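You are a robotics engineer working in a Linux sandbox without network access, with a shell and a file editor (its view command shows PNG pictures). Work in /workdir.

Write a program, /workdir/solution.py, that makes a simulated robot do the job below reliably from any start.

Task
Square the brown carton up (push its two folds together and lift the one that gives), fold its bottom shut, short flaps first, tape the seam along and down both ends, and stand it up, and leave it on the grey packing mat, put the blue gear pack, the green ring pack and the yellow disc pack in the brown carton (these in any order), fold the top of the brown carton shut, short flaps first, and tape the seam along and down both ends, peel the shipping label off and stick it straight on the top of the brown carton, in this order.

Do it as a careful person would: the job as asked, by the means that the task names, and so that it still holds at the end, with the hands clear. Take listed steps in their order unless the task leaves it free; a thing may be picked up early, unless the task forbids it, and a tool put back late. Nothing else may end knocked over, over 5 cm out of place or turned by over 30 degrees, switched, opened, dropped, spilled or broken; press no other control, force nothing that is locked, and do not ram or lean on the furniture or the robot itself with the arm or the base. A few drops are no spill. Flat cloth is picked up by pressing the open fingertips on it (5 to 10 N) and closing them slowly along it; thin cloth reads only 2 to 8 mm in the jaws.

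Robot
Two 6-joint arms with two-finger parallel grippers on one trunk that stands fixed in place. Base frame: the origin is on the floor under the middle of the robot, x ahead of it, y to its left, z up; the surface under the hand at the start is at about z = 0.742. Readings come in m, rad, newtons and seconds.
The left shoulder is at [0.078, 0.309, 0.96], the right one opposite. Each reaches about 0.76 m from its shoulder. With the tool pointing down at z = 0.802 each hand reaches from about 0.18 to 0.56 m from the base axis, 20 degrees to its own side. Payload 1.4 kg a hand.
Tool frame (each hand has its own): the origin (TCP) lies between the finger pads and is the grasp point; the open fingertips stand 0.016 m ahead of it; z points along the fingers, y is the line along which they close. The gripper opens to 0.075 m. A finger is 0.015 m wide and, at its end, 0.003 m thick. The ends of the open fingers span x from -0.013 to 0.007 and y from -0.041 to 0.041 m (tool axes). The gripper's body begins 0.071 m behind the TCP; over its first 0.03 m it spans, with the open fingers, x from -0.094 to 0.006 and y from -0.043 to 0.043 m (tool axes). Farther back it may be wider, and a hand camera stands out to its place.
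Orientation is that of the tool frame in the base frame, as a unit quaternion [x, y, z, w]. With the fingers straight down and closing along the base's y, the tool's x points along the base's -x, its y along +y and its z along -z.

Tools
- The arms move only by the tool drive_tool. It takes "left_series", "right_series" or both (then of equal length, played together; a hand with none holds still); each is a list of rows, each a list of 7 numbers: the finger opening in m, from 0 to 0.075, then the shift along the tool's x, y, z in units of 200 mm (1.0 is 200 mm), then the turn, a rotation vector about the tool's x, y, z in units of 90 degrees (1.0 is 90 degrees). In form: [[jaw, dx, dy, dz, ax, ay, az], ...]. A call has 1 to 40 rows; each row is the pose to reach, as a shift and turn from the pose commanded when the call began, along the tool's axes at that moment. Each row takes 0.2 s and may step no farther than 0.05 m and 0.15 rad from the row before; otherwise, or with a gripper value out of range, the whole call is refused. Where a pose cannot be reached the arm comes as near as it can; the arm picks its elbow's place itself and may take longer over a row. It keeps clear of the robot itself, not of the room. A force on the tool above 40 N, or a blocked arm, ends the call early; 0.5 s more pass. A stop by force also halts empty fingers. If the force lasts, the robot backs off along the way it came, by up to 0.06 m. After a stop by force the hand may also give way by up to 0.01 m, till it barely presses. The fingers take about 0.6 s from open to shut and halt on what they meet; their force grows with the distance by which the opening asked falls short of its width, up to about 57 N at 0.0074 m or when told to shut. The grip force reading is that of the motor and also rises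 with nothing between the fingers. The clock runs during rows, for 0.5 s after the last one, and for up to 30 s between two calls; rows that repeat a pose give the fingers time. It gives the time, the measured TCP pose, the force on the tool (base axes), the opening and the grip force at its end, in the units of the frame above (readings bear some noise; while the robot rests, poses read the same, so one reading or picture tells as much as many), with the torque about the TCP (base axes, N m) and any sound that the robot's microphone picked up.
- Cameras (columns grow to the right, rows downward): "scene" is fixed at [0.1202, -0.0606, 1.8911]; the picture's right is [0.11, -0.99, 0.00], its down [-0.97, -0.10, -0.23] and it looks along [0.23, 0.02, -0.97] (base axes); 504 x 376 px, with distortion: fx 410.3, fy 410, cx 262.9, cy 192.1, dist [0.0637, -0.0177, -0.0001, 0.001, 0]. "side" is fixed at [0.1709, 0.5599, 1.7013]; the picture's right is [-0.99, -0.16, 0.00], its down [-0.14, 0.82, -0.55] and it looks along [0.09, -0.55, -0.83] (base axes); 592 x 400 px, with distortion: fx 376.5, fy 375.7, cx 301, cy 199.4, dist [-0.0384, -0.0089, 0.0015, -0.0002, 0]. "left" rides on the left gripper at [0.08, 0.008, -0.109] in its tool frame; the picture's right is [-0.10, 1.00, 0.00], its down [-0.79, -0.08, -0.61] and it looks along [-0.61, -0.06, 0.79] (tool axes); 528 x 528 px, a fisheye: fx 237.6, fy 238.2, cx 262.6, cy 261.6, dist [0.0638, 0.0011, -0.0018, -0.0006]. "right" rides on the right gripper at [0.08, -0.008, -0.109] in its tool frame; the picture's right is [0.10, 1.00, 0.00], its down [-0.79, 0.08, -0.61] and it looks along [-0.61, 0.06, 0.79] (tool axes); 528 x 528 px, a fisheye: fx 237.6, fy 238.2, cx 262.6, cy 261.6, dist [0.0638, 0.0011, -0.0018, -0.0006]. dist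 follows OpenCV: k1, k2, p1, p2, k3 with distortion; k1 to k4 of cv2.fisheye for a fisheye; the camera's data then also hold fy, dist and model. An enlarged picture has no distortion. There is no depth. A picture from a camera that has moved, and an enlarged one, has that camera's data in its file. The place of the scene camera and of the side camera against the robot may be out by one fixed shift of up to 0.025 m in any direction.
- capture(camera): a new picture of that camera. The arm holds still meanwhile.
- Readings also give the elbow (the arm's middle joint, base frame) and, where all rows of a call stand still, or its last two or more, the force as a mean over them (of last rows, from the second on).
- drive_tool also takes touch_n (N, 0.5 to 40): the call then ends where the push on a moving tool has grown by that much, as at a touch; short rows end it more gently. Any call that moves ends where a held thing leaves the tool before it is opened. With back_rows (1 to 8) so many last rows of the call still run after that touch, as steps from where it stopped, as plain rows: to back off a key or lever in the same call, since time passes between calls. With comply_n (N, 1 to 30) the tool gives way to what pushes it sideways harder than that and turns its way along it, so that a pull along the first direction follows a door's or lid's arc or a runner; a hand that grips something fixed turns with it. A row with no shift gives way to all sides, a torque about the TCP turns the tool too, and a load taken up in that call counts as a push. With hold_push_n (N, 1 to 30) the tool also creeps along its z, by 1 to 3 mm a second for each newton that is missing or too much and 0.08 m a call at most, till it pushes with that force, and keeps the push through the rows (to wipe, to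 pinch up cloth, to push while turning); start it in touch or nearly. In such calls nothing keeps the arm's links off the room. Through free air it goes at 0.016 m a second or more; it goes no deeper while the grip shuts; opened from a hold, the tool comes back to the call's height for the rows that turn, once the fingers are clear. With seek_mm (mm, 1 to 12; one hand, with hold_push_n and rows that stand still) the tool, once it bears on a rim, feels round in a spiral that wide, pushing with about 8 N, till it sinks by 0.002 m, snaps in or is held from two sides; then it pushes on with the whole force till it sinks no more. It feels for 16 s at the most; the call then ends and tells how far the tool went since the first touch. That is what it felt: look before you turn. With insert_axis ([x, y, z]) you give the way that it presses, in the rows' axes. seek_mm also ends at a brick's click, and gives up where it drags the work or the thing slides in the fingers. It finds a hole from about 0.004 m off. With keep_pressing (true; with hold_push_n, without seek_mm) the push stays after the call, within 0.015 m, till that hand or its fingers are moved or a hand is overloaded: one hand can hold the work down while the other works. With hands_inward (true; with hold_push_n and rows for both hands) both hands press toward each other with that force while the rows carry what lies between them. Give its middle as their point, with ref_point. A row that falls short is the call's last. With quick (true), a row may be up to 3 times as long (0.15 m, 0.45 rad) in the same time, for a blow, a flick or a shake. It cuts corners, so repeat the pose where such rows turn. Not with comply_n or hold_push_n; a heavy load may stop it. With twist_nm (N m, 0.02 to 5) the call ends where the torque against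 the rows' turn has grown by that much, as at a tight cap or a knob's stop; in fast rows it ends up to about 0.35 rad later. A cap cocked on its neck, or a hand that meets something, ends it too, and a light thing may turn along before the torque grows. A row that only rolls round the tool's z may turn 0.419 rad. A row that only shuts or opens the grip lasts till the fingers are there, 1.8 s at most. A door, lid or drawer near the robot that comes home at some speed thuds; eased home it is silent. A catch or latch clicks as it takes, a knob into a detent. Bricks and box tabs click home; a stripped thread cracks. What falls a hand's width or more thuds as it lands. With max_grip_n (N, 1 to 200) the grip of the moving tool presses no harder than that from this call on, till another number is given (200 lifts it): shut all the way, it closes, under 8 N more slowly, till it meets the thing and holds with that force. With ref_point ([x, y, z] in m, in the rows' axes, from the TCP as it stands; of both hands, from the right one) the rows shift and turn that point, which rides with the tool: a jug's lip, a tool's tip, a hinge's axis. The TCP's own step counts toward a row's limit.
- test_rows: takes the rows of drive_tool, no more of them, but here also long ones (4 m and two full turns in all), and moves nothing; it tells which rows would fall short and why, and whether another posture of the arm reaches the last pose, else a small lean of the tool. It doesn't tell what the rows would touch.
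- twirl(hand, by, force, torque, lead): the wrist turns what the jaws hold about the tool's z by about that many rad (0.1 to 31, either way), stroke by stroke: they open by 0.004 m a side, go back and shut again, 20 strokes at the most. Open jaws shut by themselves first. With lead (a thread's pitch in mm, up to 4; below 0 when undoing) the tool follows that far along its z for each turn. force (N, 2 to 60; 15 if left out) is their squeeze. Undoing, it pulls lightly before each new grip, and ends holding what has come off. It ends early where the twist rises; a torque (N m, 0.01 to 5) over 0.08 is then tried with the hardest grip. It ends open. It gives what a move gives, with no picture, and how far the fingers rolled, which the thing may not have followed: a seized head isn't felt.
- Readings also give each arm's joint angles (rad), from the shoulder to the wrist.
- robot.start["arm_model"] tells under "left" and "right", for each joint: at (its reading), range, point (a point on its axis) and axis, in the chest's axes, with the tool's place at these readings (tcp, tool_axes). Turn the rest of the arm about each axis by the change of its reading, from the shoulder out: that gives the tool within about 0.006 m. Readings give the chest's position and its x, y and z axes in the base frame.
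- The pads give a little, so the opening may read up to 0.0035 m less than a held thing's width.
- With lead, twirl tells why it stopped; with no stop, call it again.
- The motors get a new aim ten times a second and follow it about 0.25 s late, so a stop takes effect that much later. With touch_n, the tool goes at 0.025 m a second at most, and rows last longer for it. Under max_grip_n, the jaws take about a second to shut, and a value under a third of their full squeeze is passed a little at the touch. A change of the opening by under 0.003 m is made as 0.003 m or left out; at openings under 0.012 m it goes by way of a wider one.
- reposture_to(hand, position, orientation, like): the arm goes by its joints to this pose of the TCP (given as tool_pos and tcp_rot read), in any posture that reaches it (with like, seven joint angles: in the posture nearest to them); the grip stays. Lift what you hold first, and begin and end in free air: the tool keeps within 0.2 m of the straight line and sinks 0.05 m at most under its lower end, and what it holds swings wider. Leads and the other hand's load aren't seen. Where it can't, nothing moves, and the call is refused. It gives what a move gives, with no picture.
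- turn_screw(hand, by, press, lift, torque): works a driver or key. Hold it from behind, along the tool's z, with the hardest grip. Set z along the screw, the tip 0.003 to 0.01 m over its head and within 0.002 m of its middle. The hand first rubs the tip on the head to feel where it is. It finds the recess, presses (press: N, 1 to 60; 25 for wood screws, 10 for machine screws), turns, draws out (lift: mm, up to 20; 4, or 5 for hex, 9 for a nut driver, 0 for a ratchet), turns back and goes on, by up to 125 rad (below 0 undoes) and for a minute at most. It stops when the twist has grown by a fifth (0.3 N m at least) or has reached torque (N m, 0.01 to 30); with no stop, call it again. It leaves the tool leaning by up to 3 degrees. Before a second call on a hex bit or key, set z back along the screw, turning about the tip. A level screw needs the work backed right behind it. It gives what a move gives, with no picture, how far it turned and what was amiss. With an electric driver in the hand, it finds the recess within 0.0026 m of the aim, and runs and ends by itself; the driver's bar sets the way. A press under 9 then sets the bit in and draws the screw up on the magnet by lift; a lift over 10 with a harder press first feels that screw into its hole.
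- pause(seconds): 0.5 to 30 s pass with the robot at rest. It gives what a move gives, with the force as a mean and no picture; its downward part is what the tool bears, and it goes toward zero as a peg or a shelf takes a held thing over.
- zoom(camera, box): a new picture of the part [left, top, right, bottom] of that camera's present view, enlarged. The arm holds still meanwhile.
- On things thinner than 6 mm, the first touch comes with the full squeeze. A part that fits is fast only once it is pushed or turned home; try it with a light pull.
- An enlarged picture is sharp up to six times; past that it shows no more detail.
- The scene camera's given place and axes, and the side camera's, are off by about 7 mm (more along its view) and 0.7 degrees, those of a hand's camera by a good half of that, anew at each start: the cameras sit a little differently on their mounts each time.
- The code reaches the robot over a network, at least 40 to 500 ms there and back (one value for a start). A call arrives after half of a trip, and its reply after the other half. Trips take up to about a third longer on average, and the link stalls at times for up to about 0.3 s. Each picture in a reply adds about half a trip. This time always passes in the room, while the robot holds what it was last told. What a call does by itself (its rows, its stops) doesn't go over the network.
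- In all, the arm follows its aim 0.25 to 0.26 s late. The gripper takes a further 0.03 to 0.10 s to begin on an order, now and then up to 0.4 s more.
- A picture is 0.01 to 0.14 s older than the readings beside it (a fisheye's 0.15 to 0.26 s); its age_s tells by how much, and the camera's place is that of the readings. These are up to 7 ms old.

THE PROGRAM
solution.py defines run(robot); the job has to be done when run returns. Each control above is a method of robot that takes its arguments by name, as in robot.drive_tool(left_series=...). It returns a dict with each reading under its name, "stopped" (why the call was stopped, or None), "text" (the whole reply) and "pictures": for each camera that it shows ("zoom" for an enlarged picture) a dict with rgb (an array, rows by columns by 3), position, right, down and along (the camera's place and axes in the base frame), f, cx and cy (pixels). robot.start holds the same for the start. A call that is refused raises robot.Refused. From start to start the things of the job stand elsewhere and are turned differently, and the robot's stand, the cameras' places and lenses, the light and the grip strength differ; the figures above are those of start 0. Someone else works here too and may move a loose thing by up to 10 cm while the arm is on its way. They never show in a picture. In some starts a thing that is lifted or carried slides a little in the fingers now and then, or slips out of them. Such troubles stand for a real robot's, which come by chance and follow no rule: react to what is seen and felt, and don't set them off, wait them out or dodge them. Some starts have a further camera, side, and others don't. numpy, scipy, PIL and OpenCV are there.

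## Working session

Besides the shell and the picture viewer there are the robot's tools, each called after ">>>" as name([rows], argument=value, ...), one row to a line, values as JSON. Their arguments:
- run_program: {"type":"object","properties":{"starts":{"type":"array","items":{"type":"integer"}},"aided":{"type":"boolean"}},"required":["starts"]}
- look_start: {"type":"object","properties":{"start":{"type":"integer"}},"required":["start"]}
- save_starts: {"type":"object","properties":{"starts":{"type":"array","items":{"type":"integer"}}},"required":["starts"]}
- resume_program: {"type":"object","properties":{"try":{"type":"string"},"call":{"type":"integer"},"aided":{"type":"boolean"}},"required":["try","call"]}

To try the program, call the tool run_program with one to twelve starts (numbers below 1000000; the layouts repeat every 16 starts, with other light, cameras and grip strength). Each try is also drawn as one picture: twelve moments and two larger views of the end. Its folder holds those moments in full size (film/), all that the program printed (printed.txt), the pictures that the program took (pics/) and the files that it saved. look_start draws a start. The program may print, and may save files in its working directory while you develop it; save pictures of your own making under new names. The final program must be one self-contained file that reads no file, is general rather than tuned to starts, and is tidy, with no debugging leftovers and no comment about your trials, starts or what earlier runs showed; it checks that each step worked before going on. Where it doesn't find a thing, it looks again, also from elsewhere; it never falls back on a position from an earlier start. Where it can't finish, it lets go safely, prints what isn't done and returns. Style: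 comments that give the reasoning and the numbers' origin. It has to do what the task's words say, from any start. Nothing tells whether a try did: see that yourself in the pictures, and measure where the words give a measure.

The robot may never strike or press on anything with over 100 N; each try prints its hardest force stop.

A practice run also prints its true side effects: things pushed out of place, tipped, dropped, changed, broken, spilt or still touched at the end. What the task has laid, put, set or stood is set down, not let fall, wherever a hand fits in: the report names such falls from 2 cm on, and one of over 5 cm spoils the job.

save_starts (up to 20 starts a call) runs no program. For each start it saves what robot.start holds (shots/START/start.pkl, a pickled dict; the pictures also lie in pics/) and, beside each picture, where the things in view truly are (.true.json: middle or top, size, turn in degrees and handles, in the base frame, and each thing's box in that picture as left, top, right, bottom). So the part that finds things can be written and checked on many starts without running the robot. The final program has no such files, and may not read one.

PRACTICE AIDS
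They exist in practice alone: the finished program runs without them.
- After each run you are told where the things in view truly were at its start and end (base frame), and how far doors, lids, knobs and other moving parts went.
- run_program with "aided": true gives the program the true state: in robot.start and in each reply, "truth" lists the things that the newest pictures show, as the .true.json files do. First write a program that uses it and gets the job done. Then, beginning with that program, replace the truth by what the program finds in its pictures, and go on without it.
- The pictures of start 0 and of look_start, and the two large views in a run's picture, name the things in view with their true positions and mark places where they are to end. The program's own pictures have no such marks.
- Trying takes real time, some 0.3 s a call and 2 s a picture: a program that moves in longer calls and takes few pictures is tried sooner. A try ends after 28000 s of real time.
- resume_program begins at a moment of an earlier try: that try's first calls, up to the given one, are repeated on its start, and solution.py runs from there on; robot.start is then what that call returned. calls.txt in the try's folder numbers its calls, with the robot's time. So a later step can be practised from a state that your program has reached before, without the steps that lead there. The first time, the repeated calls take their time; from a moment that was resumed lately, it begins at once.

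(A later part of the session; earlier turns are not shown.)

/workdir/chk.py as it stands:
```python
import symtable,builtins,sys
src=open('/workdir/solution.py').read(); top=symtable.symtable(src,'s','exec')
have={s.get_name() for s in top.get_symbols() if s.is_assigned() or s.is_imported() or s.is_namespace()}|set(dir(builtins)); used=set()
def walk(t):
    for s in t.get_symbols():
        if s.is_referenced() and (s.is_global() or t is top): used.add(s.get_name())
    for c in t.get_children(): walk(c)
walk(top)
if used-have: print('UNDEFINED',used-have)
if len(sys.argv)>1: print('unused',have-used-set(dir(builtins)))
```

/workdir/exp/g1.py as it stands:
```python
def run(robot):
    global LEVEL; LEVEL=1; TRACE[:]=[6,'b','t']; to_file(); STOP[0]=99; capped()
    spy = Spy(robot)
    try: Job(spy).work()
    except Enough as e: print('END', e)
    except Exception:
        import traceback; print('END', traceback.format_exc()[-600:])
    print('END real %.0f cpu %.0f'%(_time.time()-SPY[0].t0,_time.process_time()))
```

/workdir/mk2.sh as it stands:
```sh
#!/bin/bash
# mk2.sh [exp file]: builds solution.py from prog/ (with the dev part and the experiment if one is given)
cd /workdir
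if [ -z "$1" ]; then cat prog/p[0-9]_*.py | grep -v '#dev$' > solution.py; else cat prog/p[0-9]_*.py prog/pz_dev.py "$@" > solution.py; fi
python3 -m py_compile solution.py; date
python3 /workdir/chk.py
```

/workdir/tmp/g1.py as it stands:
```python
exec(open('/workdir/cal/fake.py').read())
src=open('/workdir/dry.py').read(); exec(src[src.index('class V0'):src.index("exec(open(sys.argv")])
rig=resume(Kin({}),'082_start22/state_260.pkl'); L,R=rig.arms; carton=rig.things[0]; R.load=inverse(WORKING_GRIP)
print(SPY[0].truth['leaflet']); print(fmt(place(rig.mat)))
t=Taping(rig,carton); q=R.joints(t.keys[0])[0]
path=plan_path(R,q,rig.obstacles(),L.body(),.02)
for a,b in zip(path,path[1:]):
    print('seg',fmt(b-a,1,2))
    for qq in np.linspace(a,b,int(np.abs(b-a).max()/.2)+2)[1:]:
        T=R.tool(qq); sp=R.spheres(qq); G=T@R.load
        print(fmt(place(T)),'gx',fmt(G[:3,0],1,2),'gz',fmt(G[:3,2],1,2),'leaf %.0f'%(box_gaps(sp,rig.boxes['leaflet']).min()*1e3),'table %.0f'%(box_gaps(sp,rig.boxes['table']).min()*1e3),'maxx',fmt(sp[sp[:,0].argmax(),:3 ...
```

```bash
cd /workdir; cat prog/p8_fill.py
```

```text
# ---------------------------------------------------------------------------------------------------------
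# The packs. The hand fits into the carton only straight down, lengthwise and within 0.009 m of its middle, and
# the short top flaps need both ends free. So the first long pack is pushed aside, the second one takes its
# place, and the small one goes on top of that.
# ---------------------------------------------------------------------------------------------------------
FLOOR = 0.007               # over the mat: two layers of flaps
PACK_OPENING, PACK_SQUEEZE = 0.066, 35
OVER_FLAPS = MAT_Z + 0.235  # a height of the TCP at which a held pack clears the open flaps


def pack_grip(pack, tilt=0, along=0):
    """In the pack's frame: the fingers close across its width and reach 0.014 m down its sides."""
    return holding(np.multiply.outer(along, X) + Z * (pack.halves[0, 2] - 0.014), attitude(0, tilt))


def alike(pack, share):
    """One of the poses in which the pack would lie just as it does, for a share from 0 to 1."""
    count = 2 if pack.halves[0, 0] > 1.2 * pack.halves[0, 1] else 4
    return pack.pose @ pose(0 * Z, turn(Z, np.floor(share * count) * 360 / count))


def way_down(tools, lean):
    """From over the open flaps down to poses of the right hand. So high up, its wrist may have to lean outward."""
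    outward = unit((place(tools) - ARM_BASE["right"]) * (1, 1, 0))
    tops = np.concatenate([(OVER_FLAPS - place(tools)[..., 2:]) * Z, np.cross(outward, Z) * np.radians(lean)[..., None]], -1)
    return np.stack([nudged(tools, tops * np.repeat(shares, 3)) for shares in ((1, 1), (0.65, 0.25), (0.3, 0), (0, 0))], -3)


def brushed(carton):
    """The carton's boxes, for a wrist that may brush the edges of the long flaps, which give."""
    return carton.posed(front=carton.angle("front") - 3, back=carton.angle("back") - 3).boxes()


def descend(rig, arm, top, bottom):
    """Goes down into the carton bit by bit, and up again if the wrist lands on the edge of a flap."""
    rig.settle(arm, top, 0.002, step=0.015)
    for T in blend(top, bottom, np.linspace(0, 1, 5)[1:, None]):
        rig.move({arm: T}, step=0.012, least=2)
        if arm.lag()[2] < -0.012:
            rig.move({arm: top})
            raise Mishap("the wrist has met a flap")


def inside(carton, pack):
    """Where the pack lies in the carton (along, across, up), or None if it isn't in there."""
    at = carry(inverse(carton.foot), place(pack.pose))
    return at if (np.abs(at) < (LENGTH / 2, WIDTH / 2, 2 * SHORT_CREASE)).all() else None


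def take_pack(rig, arm, pack, like, grip, snug=np.eye(4)):
    pack.pose = like
    widths = 2 * pack.halves[0, 1], 2 * np.abs(snug[1, :3]) @ pack.halves[0]
    pick_up(rig, arm, pack, like @ snug @ grip, PACK_OPENING, widths, PACK_SQUEEZE, snug)


def upright_grips(rig, pack, poses):
    """How well the right hand could take the pack from straight above at each of these poses."""
    grips = poses @ pack_grip(pack)
    return np.minimum(*(rig.freedom(rig.right, T, PACK_OPENING, but=[pack.name], beside=FAR_AWAY)
                        for T in (grips, poised(grips))))


def free_spots(rig, pack):
    """Poses on the table, the freest first: all of them, and those at which the right hand takes the pack upright."""
    near = max(0.25, rig.mat[0, 3] - 0.18)      # the table ends 0.23 m before the mat's middle
    spots = flat_pose(*np.mgrid[near:near + 0.17:0.02, -0.08:0.24:0.02, 0:360:22.5].reshape(3, -1), pack.rest_z)
    gap = np.min([box_gaps(carry_spheres(spots, pack.spheres), box).min(1) for box in rig.obstacles([pack.name, "table"])], 0)
    spots = spots[np.argsort(-gap)][:max((gap > 0.025).sum(), 1)]
    return spots, spots[upright_grips(rig, pack, spots) > 0.6]


def bring_pack(rig, pack, spots):
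    """A hand that tilts along the pack reaches farther. It brings the pack to one of the spots. If need be it also leans
    across it, by no more than lets both fingertips reach its sides; the pack then turns to lie flat in the jaws."""
    def make(share, tilt, along, lean, rank, way_round):
        likes, grips = alike(pack, share), pack_grip(pack, tilt, along * (pack.halves[0, 0] - 0.016))
        goals = spots[(rank * len(spots)).astype(int)] @ flat_pose(0, 0, 180 * (way_round > 0), 0)
        snugs = pose(0 * Z, turn(X, lean))
        way = np.stack([likes @ snugs @ grips, goals @ grips], 1)
        return np.concatenate([way, poised(way)], 1), likes, goals, grips, snugs

    def plan(option):
        lean, arm = option
        ranges = [(0, 1), (-35, 10, 60), (-1, 0, 1), (-lean, 0, lean), (0, 0, 0.999), (-1, 1)]
        return arm, *rig.plan(arm, f"bring the {pack.name}", make, ranges, dict.fromkeys(range(4), {}),
                              gap=PACK_OPENING, but=[pack.name], beside=FAR_AWAY)

    arm, _, like, goal, grip, snug = first_of(plan, list(itertools.product((0, 20), rig.arms)))
    rig.park(rig.other(arm))
    take_pack(rig, arm, pack, like, grip, snug)
    rig.travel(arm, hovering(goal, 0.04) @ inverse(arm.load))
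    set_down(rig, arm, goal, PACK_OPENING)


def lower_pack(rig, carton, across, floor):
    """Takes the held pack down through the middle of the opening, then over to `across`, and sets it down."""
    arm, pack = rig.right, rig.right.held
    opening = 2 * pack.halves[0, 1] + 0.007
    packs = [thing.name for thing in rig.things if thing.name.endswith("pack")]
    above = 0.005 * (floor == FLOOR)        # any deeper, the wrist would land on the edge of the front flap

    def make(way_round, along, middle, lean):
        # A pack that has sunk or tipped in the fingers touches down with its lowest corner.
        below = carry(arm.load, pack.halves[0] * list(itertools.product((-1, 1), repeat=3)))[:, 2].max()
        puts = pose(np.c_[along, middle, 0 * along + floor + below], attitude(180 * (way_round > 0), 0))
        return way_down(carton.foot @ hovering(puts, 0.014), lean), carton.foot @ shifted(puts, np.outer(across - middle, Y))

    def plan():
        return rig.plan(arm, f"put the {pack.name} in", make, [(-1, 1), (-0.012, 0, 0.012), (-0.01, 0, 0.01), (0, 0, 30)],
                        dict.fromkeys(range(4), {}), gap=opening, but=["carton", *packs], touched=brushed(carton),
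                        beside=FAR_AWAY)

    rig.travel(arm, plan()[0][0])
    see_held(rig, arm)
    confirm(rig, arm, carton)
    way, put = plan()
    arm.point = TIP
    rig.travel(arm, way[0])
    descend(rig, arm, way[1], blend(*way[2:], 0.6))
    rig.move({arm: hovering(put, 0.025)}, step=0.012)
    watch(rig, arm)  #dev
    set_down(rig, arm, put @ arm.load, opening, above)
    rig.move({arm: way[1::-1]}, step=0.02)


def look_inside(rig, carton, pack):
    """Looks from straight above, past the open flaps, and corrects the poses of the carton and of the pack."""
    arm = rig.right

    def make(azimuth, tilt, roll, height):
        tools = holding(carry(carton.foot, np.outer(height, Z)), attitude(azimuth, tilt, roll), camera_place(arm.name))
        return [only(in_sight(arm, tools, carton.corners()[:32]) > 0.95, tools[:, None])]

    tools, = rig.plan(arm, "look into the carton", make, [(-180, 180), (0, 15, 45), (-180, 180), (0.3, 0.34, 0.4)], {0: {}})
    rig.travel(arm, tools[0])
    view, before = take_view(rig, arm), carton.pose
    carton.fit([view], np.r_[on_table(0.01, 4), np.full(9, 2)], reaches=(14, 10, 7, 5, 3))
    report(rig, carton, [view], (before, 0))  #dev
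    pack.pose = carton.pose @ inverse(before) @ pack.pose
    old = pack.pose  #dev
    shift, yaw = (0.008, 8) if pack.share else (0.03, 45)       # one that has fallen in may lie anyhow
    pack.fit([view], np.r_[shift, shift, 0.003, np.radians([2, 2, yaw])], (1000, 300, 300))
    report(rig, pack, [view], (old, 0))  #dev


def push_aside(rig, carton, pack, side):
    """The shut fingertips go down beside the pack and push it to a long wall."""
    arm, (along, across, up) = rig.right, inside(carton, pack)
    behind, last = side * across - pack.halves[0, 1], WIDTH / 2 - 2 * pack.halves[0, 1]
    # 0.01 m above their end, where they meet the pack's edge, the fingers are 0.009 m thick on either side.
    track = np.array([(np.clip(along, -0.006, 0.006), side * b, up + pack.halves[0, 2] + z) for b, z in (
        (behind - 0.016, 0.01), (behind - 0.016, -0.01), (behind - 0.009, -0.01), (last - 0.009, -0.01), (last - 0.018, 0.01))])

    def make(way_round, first, second, lean):
        leans = side * (np.outer(first, (1, 1, 1, 0, 0)) + np.outer(second, (0, 0, 0, 1, 1)))
        way = carton.foot @ holding(track, turn(X, leans) @ attitude(180 * (way_round > 0), 0)[:, None])
        return [np.concatenate([way_down(way[:, 0], lean), way[:, 1:-1], way_down(way[:, -1], lean)[:, ::-1]], 1)]

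    way, = rig.plan(arm, f"push the {pack.name} aside", make, [(-1, 1), (-20, -5, 5), (-5, 0, 15), (0, 0, 30)],
                    dict.fromkeys((0, 1, 2, 4, 6, 9, 10), {}), 0.05, gap=0, but=["carton", pack.name],
                    touched=brushed(carton), beside=FAR_AWAY)
    arm.point = TIP
    rig.travel(arm, way[0], 0)
    descend(rig, arm, way[1], way[3])
    rig.settle(arm, way[3], 0.002)
    rig.move({arm: way[4:6]}, step=0.005)
    rig.move({arm: way[6]}, {arm: FRICTION * 9.81 * pack.mass * side * carton.pose[:3, 1]}, step=0.004, rest=3)
    watch(rig, arm)  #dev
    rig.move({arm: way[7:]}, {arm: np.zeros((4, 3))}, step=0.02, least=2)
    pack.pose = shifted(pack.pose, side * (last - behind) * carton.pose[:3, 1])


# ---------------------------------------------------------------------------------------------------------
# The label. The leaflet shows it square to the seam, between the seam and a long edge.
# ---------------------------------------------------------------------------------------------------------
def see_feeder(rig, feeder):
    """But for its label, it looks much the same from all four sides."""
    others = [copy.copy(feeder) for _ in range(3)]
    for other, quarters in zip(others, (1, 2, 3)):
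        other.pose = feeder.pose @ pose(0 * Z, turn(Z, 90 * quarters))
    see(rig, feeder, [rig.left], others=others)


class Labelling:
    """The plan to pinch the label where it sticks out of the feeder, peel it off and lay it on the carton. It clings
    to the lower finger, so the other hand's fingertip holds it down while that finger draws back."""

    def __init__(self, rig, feeder, carton, enough, arm):
        self.rig, self.arm, self.helper, self.feeder, self.carton = rig, arm, rig.other(arm), feeder, carton
        label = feeder.pose @ pose(LABEL_PLACE)

        def make(along, azimuth, tilt, side, across):
            pinches, roll = np.outer(along, X) - 0.012 * Y, 90 * np.sign(side)
            peel = label @ holding(pinches, attitude(90 + azimuth, tilt, roll))
            # As on the leaflet, it lies from the seam to a long edge. The fingers that lay it point toward the helper.
            spots = carton.pose @ flat_pose(0, np.sign(across) * 0.036, MIRROR[arm.name] * 90, LONG_CREASE + THICK / 2)
            # The label curls a little toward the fingers, so these land 0.005 m nearer to its middle.
            lay = spots @ holding(pinches + vec(0, 0.005, 0.003), attitude(90 + azimuth, 55, roll))
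            return np.stack([peel @ pose(-0.04 * Z), peel, shifted(peel, 0.03 * Z - 0.01 * label[:3, 1]),
                             shifted(peel, 0.08 * Z - 0.03 * label[:3, 1]), hovering(lay, 0.04), lay], 1), spots

        self.way, spot = rig.plan(
            arm, "peel the label", make, [(-0.02, 0, 0.02), (-30, 0, 30), (45, 60, 80), (-1, 1), (-1, 1)],
            {0: {}, 1: {"touched": feeder.boxes()[:1], "but": ["feeder"]}, 3: {}, 4: {},
             5: {"gap": 0, "touched": carton.boxes(), "but": ["carton"], "tip": 0.05}}, enough, gap=0.025, beside=FAR_AWAY)
        self.lay, self.spot = inverse(carton.pose) @ (self.way[5], spot)       # of the hand and the label, on the carton
        self.pinched = False
        self.plan_hold(self.way[5])

    def peel(self):
        rig, arm = self.rig, self.arm
        arm.point = TIP
        rig.park(self.helper)
        rig.travel(arm, self.way[0], 0.025)
        way = confirm(rig, arm, self.feeder) @ self.way[:4]
        rig.settle(arm, way[1], step=0.01)
        rig.set_jaw(arm, 0, max_grip_n=200)
        self.pinched = True
        rig.move({arm: way[2]}, step=0.005)
        rig.move({arm: way[3]}, step=0.01)

    def plan_presses(self, spots, beside):
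        def make(azimuth, tilt, roll):
            R = attitude(azimuth, tilt, roll)
            way = holding(carry(self.carton.pose @ self.spot, spots), R[:, None], leading(R, -Z)[:, None])
            return np.concatenate([hovering(way[:, :1], 0.02), way], 1), leading(R, -Z)

        return self.rig.plan(self.helper, "press the label", make, [(-180, 180), (0, 25, 68), (-180, 180)],
                             dict.fromkeys((0, 1, len(spots)), {}), gap=0, but=["carton"], touched=self.carton.boxes(),
                             beside=beside)

    def plan_hold(self, lay):
        """The helper presses the label just ahead of the fingers that lay it."""
        spheres, ahead = self.arm.spheres(self.arm.joints(lay)[0], 0.012), unit(lay[:3, 2] * (1, 1, 0))
        at = carry(inverse(self.carton.pose @ self.spot), carry(lay, TIP) + 0.021 * ahead)
        return self.plan_presses([at * (1, 1, 0)], spheres[norm(spheres[:, :3] - place(lay)) > 0.03])

    def stick(self):
        rig, arm, helper = self.rig, self.arm, self.helper
        arm.point = TIP
        rig.park(helper)
        rig.travel(arm, hovering(self.carton.pose @ self.lay, 0.04), 0)
        confirm(rig, arm, self.carton)
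        lay = self.carton.pose @ self.lay
        (press, helper.point), ahead = self.plan_hold(lay), unit(lay[:3, 2] * (1, 1, 0))
        rig.settle(arm, hovering(lay, 0.012), step=0.01)
        rig.move({arm: hovering(lay, 0.004)}, step=0.003, rest=1)
        rig.move({arm: lay}, {arm: -2 * Z}, step=0.003, rest=2)
        rig.travel(helper, press[0], 0)
        rig.move({helper: press[1]}, step=0.005)
        rig.move({helper: press[1]}, {helper: helper.bearable(-8 * Z)}, least=3, rest=1)
        note('   label push', fmt(helper.push, 1, 1))  #dev
        watch(rig, arm, helper)  #dev
        rig.move({arm: hovering(lay, 0.002)}, {arm: 0 * Z}, rest=1)
        self.pinched = False
        rig.set_jaw(arm, 0.012)
        rig.shift(arm, 0.003 * Z - 0.036 * ahead, step=0.003, rest=1)
        rig.shift(arm, 0.03 * Z - 0.03 * ahead, step=0.01)
        rig.move({helper: press[0]}, {helper: 0 * Z}, least=2)
        rig.park(arm)

    def smooth(self):
        """Dabs the label down, from its middle to its corners."""
        rig, helper = self.rig, self.helper
        spots = [(x, y, 0) for x in (0, -0.026, 0.026) for y in (-0.013, 0.013)]
        presses, helper.point = self.plan_presses(spots, self.arm.body())
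        rig.travel(helper, presses[0], 0)
        for T in presses[1:]:
            rig.move({helper: [hovering(T, 0.012), T, T, T, hovering(T, 0.012)]},
                     {helper: np.outer((0, 0, 1, 1, 0), helper.bearable(-8 * Z))}, step=0.008, least=2)

    def lies_on_carton(self):
        """Whether half a label's area or more of the carton's top shows white. The helper looks, since the other hand's
        camera would show a label that clings to its fingers."""
        cell, carton = 0.004, self.carton
        top = np.mgrid[-0.1:0.1:cell, -0.068:0.07:cell, 0:1].reshape(3, -1).T + Z * (LONG_CREASE + THICK / 2)
        self.rig.park(self.arm)
        view = look_from(self.rig, self.helper, carry(carton.pose, top[::20]), (0.18, 0.3), (55, 90))
        area = (view.shows(carry(carton.pose, top), "white") > 0).sum() * cell ** 2
        note('   white area %.2f' % (area / (4 * LABEL_HALF[0] * LABEL_HALF[1]))); report(self.rig, carton, [view], (carton.pose, 0))  #dev
        return area > 0.5 * 4 * LABEL_HALF[0] * LABEL_HALF[1]

    def is_in_feeder(self):
        """Seen aslant from the front, the label shows white before the dark feeder."""
        points = carry(self.feeder.pose, LABEL_PLACE + LABEL_HALF * np.mgrid[-0.8:0.8:9j, -0.2:0.8:5j, 0:1].reshape(3, -1).T)
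        view = look_from(self.rig, self.helper, points, (0.18, 0.3), (30, 60), facing=-self.feeder.pose[:3, 1])
        note('   label in feeder %.2f' % (view.shows(points, "white") > 0).mean())  #dev
        return (view.shows(points, "white") > 0).mean() > 0.3
```

```bash
cd /workdir; ./mk2.sh exp/g1.py
```

```text
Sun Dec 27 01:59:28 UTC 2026
```

>>> run_program(starts=[114,126,127,124,119,116,117,112,118,120,122,125], aided=true)

```text
start 114: the program ran to its end; ended at 1468 s after 741 calls; force stops 0; side effects: none; picture: runs/113_start114/film.png
truly, at the start (base frame, m): brown carton middle [0.45, -0.28, 0.744], turned -101.0 degrees; grey packing mat top [0.385, -0.3, 0.742], turned -90.0 degrees; blue gear pack middle [0.442, -0.063, 0.755], turned -12.0 degrees; brown carton inside top [0.406, -0.272, 0.82], turned -101.0 degrees; green ring pack middle [0.429, 0.231, 0.755], turned 88.0 degrees; yellow disc pack middle [0.406, 0.057, 0.754], turned 133.0 degrees; shipping label middle [0.552, -0.006, 0.815], turned -116.0 degrees; brown carton left bottom flap middle [0.373, -0.23, 0.75], turned to 0.0 degrees (shut 90.0, open 0.0); brown carton front bottom flap middle [0.363, -0.263, 0.744], turned to 0.0 degrees (shut 90.0, open 0.0); brown carton left wall middle [0.457, -0.246, 0.75], turned to 2.0 degrees (shut 90.0, open 0.0); brown carton back bottom flap middle [0.334, -0.41, 0.753], turned to 0.0 degrees (shut 90.0, open 0.0); brown carton left top flap middle [0.54, -0.262, 0.75], turned to 0.0 degrees (shut 90.0, open 0.0); brown carton front top flap middle [0.537, -0.297, 0.744], turned to 0.0 degrees (shut 90.0, open 0.0); brown carton back wall middle [0.421, -0.427, 0.753], turned to 178.0 degrees (shut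 90.0, open 0.0); brown carton right bottom flap middle [0.331, -0.446, 0.746], turned to -0.0 degrees (shut 90.0, open 0.0); brown carton right wall middle [0.415, -0.462, 0.746], turned to 2.0 degrees (shut 90.0, open 0.0)
truly, at the end (base frame, m): brown carton middle [0.511, -0.203, 0.794], turned -85.0 degrees; grey packing mat top [0.385, -0.3, 0.742], turned -90.0 degrees; blue gear pack middle [0.426, -0.208, 0.763], turned -85.0 degrees; brown carton inside top [0.435, -0.21, 0.75], turned -85.0 degrees; green ring pack middle [0.484, -0.208, 0.764], turned -86.0 degrees; yellow disc pack middle [0.427, -0.214, 0.791], turned -85.0 degrees; shipping label middle [0.471, -0.213, 0.847], turned -174.0 degrees; brown carton right top flap middle [0.44, -0.286, 0.839], turned to 92.8 degrees (shut 90.0, open 0.0); brown carton right wall middle [0.445, -0.324, 0.794], turned to 87.9 degrees (shut 90.0, open 0.0); red tape gun middle [0.373, -0.644, 0.769], turned 12.0 degrees; brown carton back top flap middle [0.397, -0.219, 0.845], turned to 90.1 degrees (shut 90.0, open 0.0); brown carton back wall middle [0.359, -0.222, 0.794], turned to 92.1 degrees (shut 90.0, open 0.0); brown carton right bottom flap middle [0.44, -0.286, 0.747], turned to 89.7 degrees (shut 90.0, open 0.0); brown carton front top flap middle [0.473, -0.206, 0.845], turned to 90.4 degrees (shut 90.0, open 0.0); brown carton back bottom flap middle [0.397, -0.219, 0.744], turned to 90.0 degrees (shut 90.0, open 0.0); brown carton left top flap middle [0.43, -0.139, 0.839], turned to 93.3 degrees (shut 90.0, open 0.0)
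truly, parts that move: brown carton left bottom flap turns from 90 (shut) to 0 (open) degrees: 0 at the start, 0 to 172 on the way, 89.7 at the end; brown carton front bottom flap turns from 90 (shut) to 0 (open) degrees: 0 at the start, -5.5 to 90.4 on the way, 90 at the end; brown carton left wall turns from 90 (shut) to 0 (open) degrees: 2 at the start, 2 to 92.3 on the way, 87.9 at the end; brown carton back bottom flap turns from 90 (shut) to 0 (open) degrees: 0 at the start, -20.2 to 90.4 on the way, 90 at the end; brown carton left top flap turns from 90 (shut) to 0 (open) degrees: 0 at the start, 0 to 172 on the way, 93.3 at the end; brown carton front top flap turns from 90 (shut) to 0 (open) degrees: 0 at the start, -20.5 to 90.5 on the way, 90.4 at the end; brown carton back wall turns from 90 (shut) to 0 (open) degrees: 178 at the start, 45 to 178 on the way, 92.1 at the end; brown carton right bottom flap turns from 90 (shut) to 0 (open) degrees: -0 at the start, -0 to 168.8 on the way, 89.7 at the end
741 The job is done.
741 END real 2199 cpu 97

start 126: the program ran to its end; ended at 1502 s after 709 calls; force stops 0; side effects: none; picture: runs/113_start126/film.png
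truly, at the start (base frame, m): brown carton middle [0.341, -0.294, 0.744], turned -84.0 degrees; grey packing mat top [0.385, -0.3, 0.742], turned -90.0 degrees; blue gear pack middle [0.426, 0.098, 0.754], turned -161.0 degrees; brown carton inside top [0.296, -0.298, 0.82], turned -84.0 degrees; green ring pack middle [0.241, -0.043, 0.755], turned -4.0 degrees; yellow disc pack middle [0.315, 0.092, 0.754], turned 27.0 degrees; shipping label middle [0.527, -0.027, 0.815], turned -61.0 degrees; brown carton left bottom flap middle [0.253, -0.267, 0.75], turned to 0.0 degrees (shut 90.0, open 0.0); brown carton front bottom flap middle [0.252, -0.303, 0.744], turned to 0.0 degrees (shut 90.0, open 0.0); brown carton left wall middle [0.337, -0.259, 0.75], turned to 2.0 degrees (shut 90.0, open 0.0); brown carton back bottom flap middle [0.267, -0.452, 0.753], turned to 0.0 degrees (shut 90.0, open 0.0); brown carton left top flap middle [0.422, -0.25, 0.75], turned to 0.0 degrees (shut 90.0, open 0.0); brown carton back wall middle [0.356, -0.443, 0.753], turned to 178.0 degrees (shut 90.0, open 0.0); brown carton front top flap middle [0.429, -0.285, 0.744], turned to 0.0 degrees (shut 90.0, open 0.0); brown carton right wall middle [0.359, -0.478, 0.746], turned to 2.0 degrees (shut 90.0, open 0.0); brown carton back top flap middle [0.444, -0.434, 0.753], turned to 0.0 degrees (shut 90.0, open 0.0)
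truly, at the end (base frame, m): brown carton middle [0.518, -0.24, 0.794], turned -84.0 degrees; grey packing mat top [0.385, -0.3, 0.742], turned -90.0 degrees; blue gear pack middle [0.435, -0.247, 0.763], turned -85.0 degrees; brown carton inside top [0.441, -0.247, 0.75], turned -84.0 degrees; green ring pack middle [0.492, -0.245, 0.764], turned -84.0 degrees; yellow disc pack middle [0.435, -0.246, 0.791], turned -85.0 degrees; shipping label middle [0.405, -0.249, 0.847], turned 6.0 degrees; brown carton right top flap middle [0.448, -0.323, 0.838], turned to 94.1 degrees (shut 90.0, open 0.0); brown carton back top flap middle [0.403, -0.255, 0.845], turned to 90.3 degrees (shut 90.0, open 0.0); brown carton right wall middle [0.452, -0.361, 0.794], turned to 88.4 degrees (shut 90.0, open 0.0); red tape gun middle [0.372, -0.647, 0.769], turned 10.0 degrees; brown carton back wall middle [0.365, -0.259, 0.794], turned to 91.6 degrees (shut 90.0, open 0.0); brown carton front top flap middle [0.48, -0.244, 0.845], turned to 90.3 degrees (shut 90.0, open 0.0); brown carton back bottom flap middle [0.403, -0.255, 0.744], turned to 90.0 degrees (shut 90.0, open 0.0); brown carton left top flap middle [0.435, -0.176, 0.839], turned to 93.3 degrees (shut 90.0, open 0.0); brown carton front bottom flap middle [0.48, -0.244, 0.744], turned to 90.0 degrees (shut 90.0, open 0.0)
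truly, parts that move: brown carton left bottom flap turns from 90 (shut) to 0 (open) degrees: 0 at the start, 0 to 172 on the way, 89.7 at the end; brown carton front bottom flap turns from 90 (shut) to 0 (open) degrees: 0 at the start, -5.5 to 90.4 on the way, 90 at the end; brown carton left wall turns from 90 (shut) to 0 (open) degrees: 2 at the start, 2 to 135 on the way, 88.4 at the end; brown carton back bottom flap turns from 90 (shut) to 0 (open) degrees: 0 at the start, -16.7 to 90.5 on the way, 90 at the end; brown carton left top flap turns from 90 (shut) to 0 (open) degrees: 0 at the start, 0 to 172 on the way, 93.3 at the end; brown carton back wall turns from 90 (shut) to 0 (open) degrees: 178 at the start, 45 to 178 on the way, 91.6 at the end; brown carton front top flap turns from 90 (shut) to 0 (open) degrees: 0 at the start, -16.9 to 90.5 on the way, 90.3 at the end; brown carton right wall turns from 90 (shut) to 0 (open) degrees: 2 at the start, 2 to 135 on the way, 88.4 at the end
709 The job is done.
709 END real 2243 cpu 135

start 127: the program ran to its end; ended at 1704 s after 802 calls; force stops 0; side effects: none; picture: runs/113_start127/film.png
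truly, at the start (base frame, m): brown carton middle [0.423, -0.194, 0.744], turned -117.0 degrees; grey packing mat top [0.385, -0.25, 0.742], turned -90.0 degrees; blue gear pack middle [0.421, 0.026, 0.754], turned -21.0 degrees; brown carton inside top [0.383, -0.174, 0.82], turned -117.0 degrees; green ring pack middle [0.493, 0.206, 0.755], turned 77.0 degrees; yellow disc pack middle [0.277, 0.13, 0.754], turned 139.0 degrees; shipping label middle [0.585, -0.022, 0.815], turned -65.0 degrees; brown carton left bottom flap middle [0.363, -0.124, 0.75], turned to 0.0 degrees (shut 90.0, open 0.0); brown carton front bottom flap middle [0.344, -0.154, 0.744], turned to 0.0 degrees (shut 90.0, open 0.0); brown carton back bottom flap middle [0.276, -0.288, 0.753], turned to 0.0 degrees (shut 90.0, open 0.0); brown carton left wall middle [0.439, -0.163, 0.75], turned to 2.0 degrees (shut 90.0, open 0.0); brown carton right bottom flap middle [0.264, -0.321, 0.746], turned to -0.0 degrees (shut 90.0, open 0.0); brown carton back wall middle [0.356, -0.328, 0.753], turned to 178.0 degrees (shut 90.0, open 0.0); brown carton right wall middle [0.34, -0.359, 0.746], turned to 2.0 degrees (shut 90.0, open 0.0); brown carton left top flap middle [0.515, -0.201, 0.75], turned to 0.0 degrees (shut 90.0, open 0.0); brown carton front top flap middle [0.503, -0.234, 0.744], turned to 0.0 degrees (shut 90.0, open 0.0)
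truly, at the end (base frame, m): brown carton middle [0.51, -0.232, 0.794], turned -83.0 degrees; grey packing mat top [0.385, -0.25, 0.742], turned -90.0 degrees; blue gear pack middle [0.427, -0.246, 0.763], turned -83.0 degrees; brown carton inside top [0.434, -0.242, 0.75], turned -83.0 degrees; green ring pack middle [0.482, -0.239, 0.764], turned -83.0 degrees; yellow disc pack middle [0.425, -0.24, 0.791], turned 98.0 degrees; shipping label middle [0.401, -0.242, 0.847], turned 4.0 degrees; brown carton right top flap middle [0.441, -0.318, 0.839], turned to 93.9 degrees (shut 90.0, open 0.0); brown carton back top flap middle [0.396, -0.253, 0.845], turned to 90.2 degrees (shut 90.0, open 0.0); red tape gun middle [0.37, -0.596, 0.769], turned 11.0 degrees; brown carton right wall middle [0.448, -0.356, 0.794], turned to 87.4 degrees (shut 90.0, open 0.0); brown carton back wall middle [0.358, -0.257, 0.794], turned to 92.6 degrees (shut 90.0, open 0.0); brown carton front top flap middle [0.472, -0.237, 0.845], turned to 90.2 degrees (shut 90.0, open 0.0); brown carton right bottom flap middle [0.441, -0.318, 0.747], turned to 89.7 degrees (shut 90.0, open 0.0); brown carton back bottom flap middle [0.396, -0.253, 0.744], turned to 90.0 degrees (shut 90.0, open 0.0); brown carton left top flap middle [0.426, -0.171, 0.839], turned to 93.7 degrees (shut 90.0, open 0.0)
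truly, parts that move: brown carton left bottom flap turns from 90 (shut) to 0 (open) degrees: 0 at the start, 0 to 172 on the way, 89.7 at the end; brown carton front bottom flap turns from 90 (shut) to 0 (open) degrees: 0 at the start, -4.7 to 90.4 on the way, 90 at the end; brown carton back bottom flap turns from 90 (shut) to 0 (open) degrees: 0 at the start, -15.8 to 90.5 on the way, 90 at the end; brown carton left wall turns from 90 (shut) to 0 (open) degrees: 2 at the start, 2 to 91.1 on the way, 87.4 at the end; brown carton right bottom flap turns from 90 (shut) to 0 (open) degrees: -0 at the start, -0 to 172 on the way, 89.7 at the end; brown carton back wall turns from 90 (shut) to 0 (open) degrees: 178 at the start, 45 to 178 on the way, 92.6 at the end; brown carton right wall turns from 90 (shut) to 0 (open) degrees: 2 at the start, 2 to 135 on the way, 87.4 at the end; brown carton left top flap turns from 90 (shut) to 0 (open) degrees: 0 at the start, 0 to 172 on the way, 93.7 at the end
248 'tape the bottom': the flaps don't go down.
737 'stick the label on': a move was cut short (stopped in row 4 (left hand): the arm was blocked; the commanded pose is now the mea
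757 'stick the label on': a move was cut short (stopped in row 4 (left hand): the arm was blocked; the commanded pose is now the mea
802 The job is done.
802 END real 2529 cpu 123

start 124: the program ran to its end; ended at 832 s after 436 calls; force stops 0; side effects: none; picture: runs/113_start124/film.png
truly, at the start (base frame, m): brown carton middle [0.498, -0.217, 0.744], turned -96.0 degrees; grey packing mat top [0.485, -0.25, 0.742], turned -90.0 degrees; blue gear pack middle [0.542, 0.076, 0.754], turned -101.0 degrees; brown carton inside top [0.454, -0.212, 0.82], turned -96.0 degrees; green ring pack middle [0.363, 0.034, 0.755], turned 170.0 degrees; yellow disc pack middle [0.438, 0.191, 0.754], turned 176.0 degrees; shipping label middle [0.657, -0.007, 0.815], turned -94.0 degrees; brown carton left bottom flap middle [0.417, -0.173, 0.75], turned to 0.0 degrees (shut 90.0, open 0.0); brown carton front bottom flap middle [0.41, -0.208, 0.744], turned to 0.0 degrees (shut 90.0, open 0.0); brown carton left wall middle [0.501, -0.182, 0.75], turned to 2.0 degrees (shut 90.0, open 0.0); brown carton back bottom flap middle [0.395, -0.357, 0.753], turned to 0.0 degrees (shut 90.0, open 0.0); brown carton right bottom flap middle [0.395, -0.393, 0.746], turned to -0.0 degrees (shut 90.0, open 0.0); brown carton back wall middle [0.483, -0.366, 0.753], turned to 178.0 degrees (shut 90.0, open 0.0); brown carton left top flap middle [0.586, -0.19, 0.75], turned to 0.0 degrees (shut 90.0, open 0.0); brown carton front top flap middle [0.586, -0.226, 0.744], turned to 0.0 degrees (shut 90.0, open 0.0); brown carton right wall middle [0.48, -0.401, 0.746], turned to 2.0 degrees (shut 90.0, open 0.0)
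truly, at the end (base frame, m): brown carton middle [0.364, -0.165, 0.868], turned -85.0 degrees; grey packing mat top [0.485, -0.25, 0.742], turned -90.0 degrees; blue gear pack middle [0.542, 0.076, 0.754], turned -101.0 degrees; brown carton inside top [0.441, -0.159, 0.913], turned -85.0 degrees; green ring pack middle [0.307, 0.083, 0.755], turned 90.0 degrees; yellow disc pack middle [0.438, 0.191, 0.754], turned 176.0 degrees; shipping label middle [0.657, -0.007, 0.815], turned -94.0 degrees; red tape gun middle [0.55, -0.522, 0.789], turned 122.0 degrees; leaflet middle [0.809, -0.418, 0.873], turned -85.0 degrees; brown carton right wall middle [0.451, -0.273, 0.868], turned to 88.4 degrees (shut 90.0, open 0.0); brown carton right top flap middle [0.45, -0.272, 0.784], turned to 1.3 degrees (shut 90.0, open 0.0); marker pen middle [0.775, -0.77, 0.749], turned -62.0 degrees; brown carton right bottom flap middle [0.448, -0.235, 0.914], turned to 92.5 degrees (shut 90.0, open 0.0); brown carton back wall middle [0.518, -0.157, 0.868], turned to 91.6 degrees (shut 90.0, open 0.0); brown carton back top flap middle [0.517, -0.157, 0.78], turned to 1.2 degrees (shut 90.0, open 0.0); brown carton back bottom flap middle [0.487, -0.159, 0.942], turned to 53.2 degrees (shut 90.0, open 0.0)
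truly, parts that move: brown carton left bottom flap turns from 90 (shut) to 0 (open) degrees: 0 at the start, 0 to 172 on the way, 92.4 at the end; brown carton front bottom flap turns from 90 (shut) to 0 (open) degrees: 0 at the start, -5 to 90.2 on the way, 51 at the end; brown carton left wall turns from 90 (shut) to 0 (open) degrees: 2 at the start, 2 to 92.4 on the way, 88.4 at the end; brown carton back bottom flap turns from 90 (shut) to 0 (open) degrees: 0 at the start, -20.1 to 90.4 on the way, 53.2 at the end; brown carton right bottom flap turns from 90 (shut) to 0 (open) degrees: -0 at the start, -0 to 172 on the way, 92.5 at the end; brown carton back wall turns from 90 (shut) to 0 (open) degrees: 178 at the start, 45 to 178 on the way, 91.6 at the end; brown carton left top flap turns from 90 (shut) to 0 (open) degrees: 0 at the start, 0 to 0 on the way, 0 at the end; brown carton front top flap turns from 90 (shut) to 0 (open) degrees: 0 at the start, -0.5 to 3 on the way, 0.1 at the end
273 'tape the bottom': a move was cut short (stopped in row 4 (right hand): the held thing left the tool; the commanded pose is now 
316 'tape the bottom': the gun is not to be seen.
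346 'tape the bottom': the gun wasn't caught.
377 'tape the bottom': the gun wasn't caught.
397 'tape the bottom': the gun wasn't caught.
417 'tape the bottom': the gun wasn't caught.
436 'tape the bottom': the gun wasn't caught.
436 END troubles
436 END real 1167 cpu 98

start 119: the program ran to its end; ended at 1846 s after 941 calls; force stops 0; side effects: none; picture: runs/113_start119/film.png
truly, at the start (base frame, m): brown carton middle [0.526, -0.276, 0.744], turned -77.0 degrees; grey packing mat top [0.585, -0.3, 0.742], turned -90.0 degrees; blue gear pack middle [0.556, 0.147, 0.754], turned 41.0 degrees; brown carton inside top [0.483, -0.286, 0.82], turned -77.0 degrees; green ring pack middle [0.411, 0.105, 0.755], turned -96.0 degrees; yellow disc pack middle [0.506, -0.044, 0.754], turned 150.0 degrees; shipping label middle [0.747, 0.015, 0.815], turned -85.0 degrees; brown carton left bottom flap middle [0.435, -0.261, 0.75], turned to 0.0 degrees (shut 90.0, open 0.0); brown carton front bottom flap middle [0.439, -0.296, 0.744], turned to 0.0 degrees (shut 90.0, open 0.0); brown carton left wall middle [0.518, -0.242, 0.75], turned to 2.0 degrees (shut 90.0, open 0.0); brown carton left top flap middle [0.601, -0.223, 0.75], turned to 0.0 degrees (shut 90.0, open 0.0); brown carton back bottom flap middle [0.473, -0.442, 0.753], turned to 0.0 degrees (shut 90.0, open 0.0); brown carton front top flap middle [0.613, -0.256, 0.744], turned to 0.0 degrees (shut 90.0, open 0.0); brown carton back wall middle [0.56, -0.422, 0.753], turned to 178.0 degrees (shut 90.0, open 0.0)
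truly, at the end (base frame, m): brown carton middle [0.583, -0.199, 0.794], turned -83.0 degrees; grey packing mat top [0.585, -0.3, 0.742], turned -90.0 degrees; blue gear pack middle [0.498, -0.215, 0.763], turned -83.0 degrees; brown carton inside top [0.507, -0.208, 0.75], turned -83.0 degrees; yellow disc pack middle [0.498, -0.207, 0.791], turned 97.0 degrees; shipping label middle [0.47, -0.22, 0.847], turned -174.0 degrees; brown carton right top flap middle [0.515, -0.285, 0.839], turned to 93.1 degrees (shut 90.0, open 0.0); brown carton back top flap middle [0.47, -0.219, 0.845], turned to 90.4 degrees (shut 90.0, open 0.0); brown carton right wall middle [0.521, -0.322, 0.794], turned to 87.4 degrees (shut 90.0, open 0.0); brown carton back wall middle [0.432, -0.224, 0.794], turned to 92.6 degrees (shut 90.0, open 0.0); brown carton front top flap middle [0.545, -0.203, 0.845], turned to 90.3 degrees (shut 90.0, open 0.0); brown carton back bottom flap middle [0.47, -0.219, 0.744], turned to 90.0 degrees (shut 90.0, open 0.0); brown carton left top flap middle [0.5, -0.138, 0.84], turned to 92.2 degrees (shut 90.0, open 0.0)
truly, parts that move: brown carton left bottom flap turns from 90 (shut) to 0 (open) degrees: 0 at the start, 0 to 172 on the way, 89.7 at the end; brown carton front bottom flap turns from 90 (shut) to 0 (open) degrees: 0 at the start, -4.9 to 90.5 on the way, 90 at the end; brown carton left wall turns from 90 (shut) to 0 (open) degrees: 2 at the start, 2 to 135 on the way, 87.4 at the end; brown carton left top flap turns from 90 (shut) to 0 (open) degrees: 0 at the start, -1.5 to 172 on the way, 92.2 at the end; brown carton back bottom flap turns from 90 (shut) to 0 (open) degrees: 0 at the start, -14.5 to 90.4 on the way, 90 at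 the end; brown carton front top flap turns from 90 (shut) to 0 (open) degrees: 0 at the start, -20.1 to 90.4 on the way, 90.3 at the end; brown carton back wall turns from 90 (shut) to 0 (open) degrees: 178 at the start, 45 to 178 on the way, 92.6 at the end; brown carton right wall turns from 90 (shut) to 0 (open) degrees: 2 at the start, 2 to 135 on the way, 87.4 at the end
47 'make room': the yellow pack wasn't caught.
317 'tape the bottom': a move was cut short (stopped in row 4 (right hand): the held thing left the tool; the commanded pose is now 
941 The job is done.
941 END real 2575 cpu 103

start 116: the program ran to its end; ended at 1759 s after 936 calls; force stops 0; side effects: none; picture: runs/113_start116/film.png
truly, at the start (base frame, m): grey packing mat top [0.585, -0.25, 0.742], turned -90.0 degrees; blue gear pack middle [0.452, 0.23, 0.754], turned -51.0 degrees; brown carton inside top [0.528, -0.231, 0.82], turned -126.0 degrees; green ring pack middle [0.476, 0.001, 0.756], turned 156.0 degrees; yellow disc pack middle [0.484, 0.089, 0.754], turned 75.0 degrees; shipping label middle [0.686, 0.073, 0.815], turned -78.0 degrees; brown carton back bottom flap middle [0.405, -0.327, 0.753], turned to 0.0 degrees (shut 90.0, open 0.0); brown carton front bottom flap middle [0.492, -0.205, 0.744], turned to 0.0 degrees (shut 90.0, open 0.0); brown carton left bottom flap middle [0.516, -0.179, 0.75], turned to 0.0 degrees (shut 90.0, open 0.0); brown carton right bottom flap middle [0.387, -0.358, 0.746], turned to -0.0 degrees (shut 90.0, open 0.0); brown carton back wall middle [0.477, -0.379, 0.753], turned to 178.0 degrees (shut 90.0, open 0.0); brown carton left wall middle [0.585, -0.229, 0.75], turned to 2.0 degrees (shut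 90.0, open 0.0); brown carton right wall middle [0.456, -0.408, 0.746], turned to 2.0 degrees (shut 90.0, open 0.0); brown carton back top flap middle [0.549, -0.431, 0.753], turned to 0.0 degrees (shut 90.0, open 0.0); brown carton front top flap middle [0.636, -0.309, 0.744], turned to 0.0 degrees (shut 90.0, open 0.0); brown carton left top flap middle [0.654, -0.278, 0.75], turned to 0.0 degrees (shut 90.0, open 0.0)
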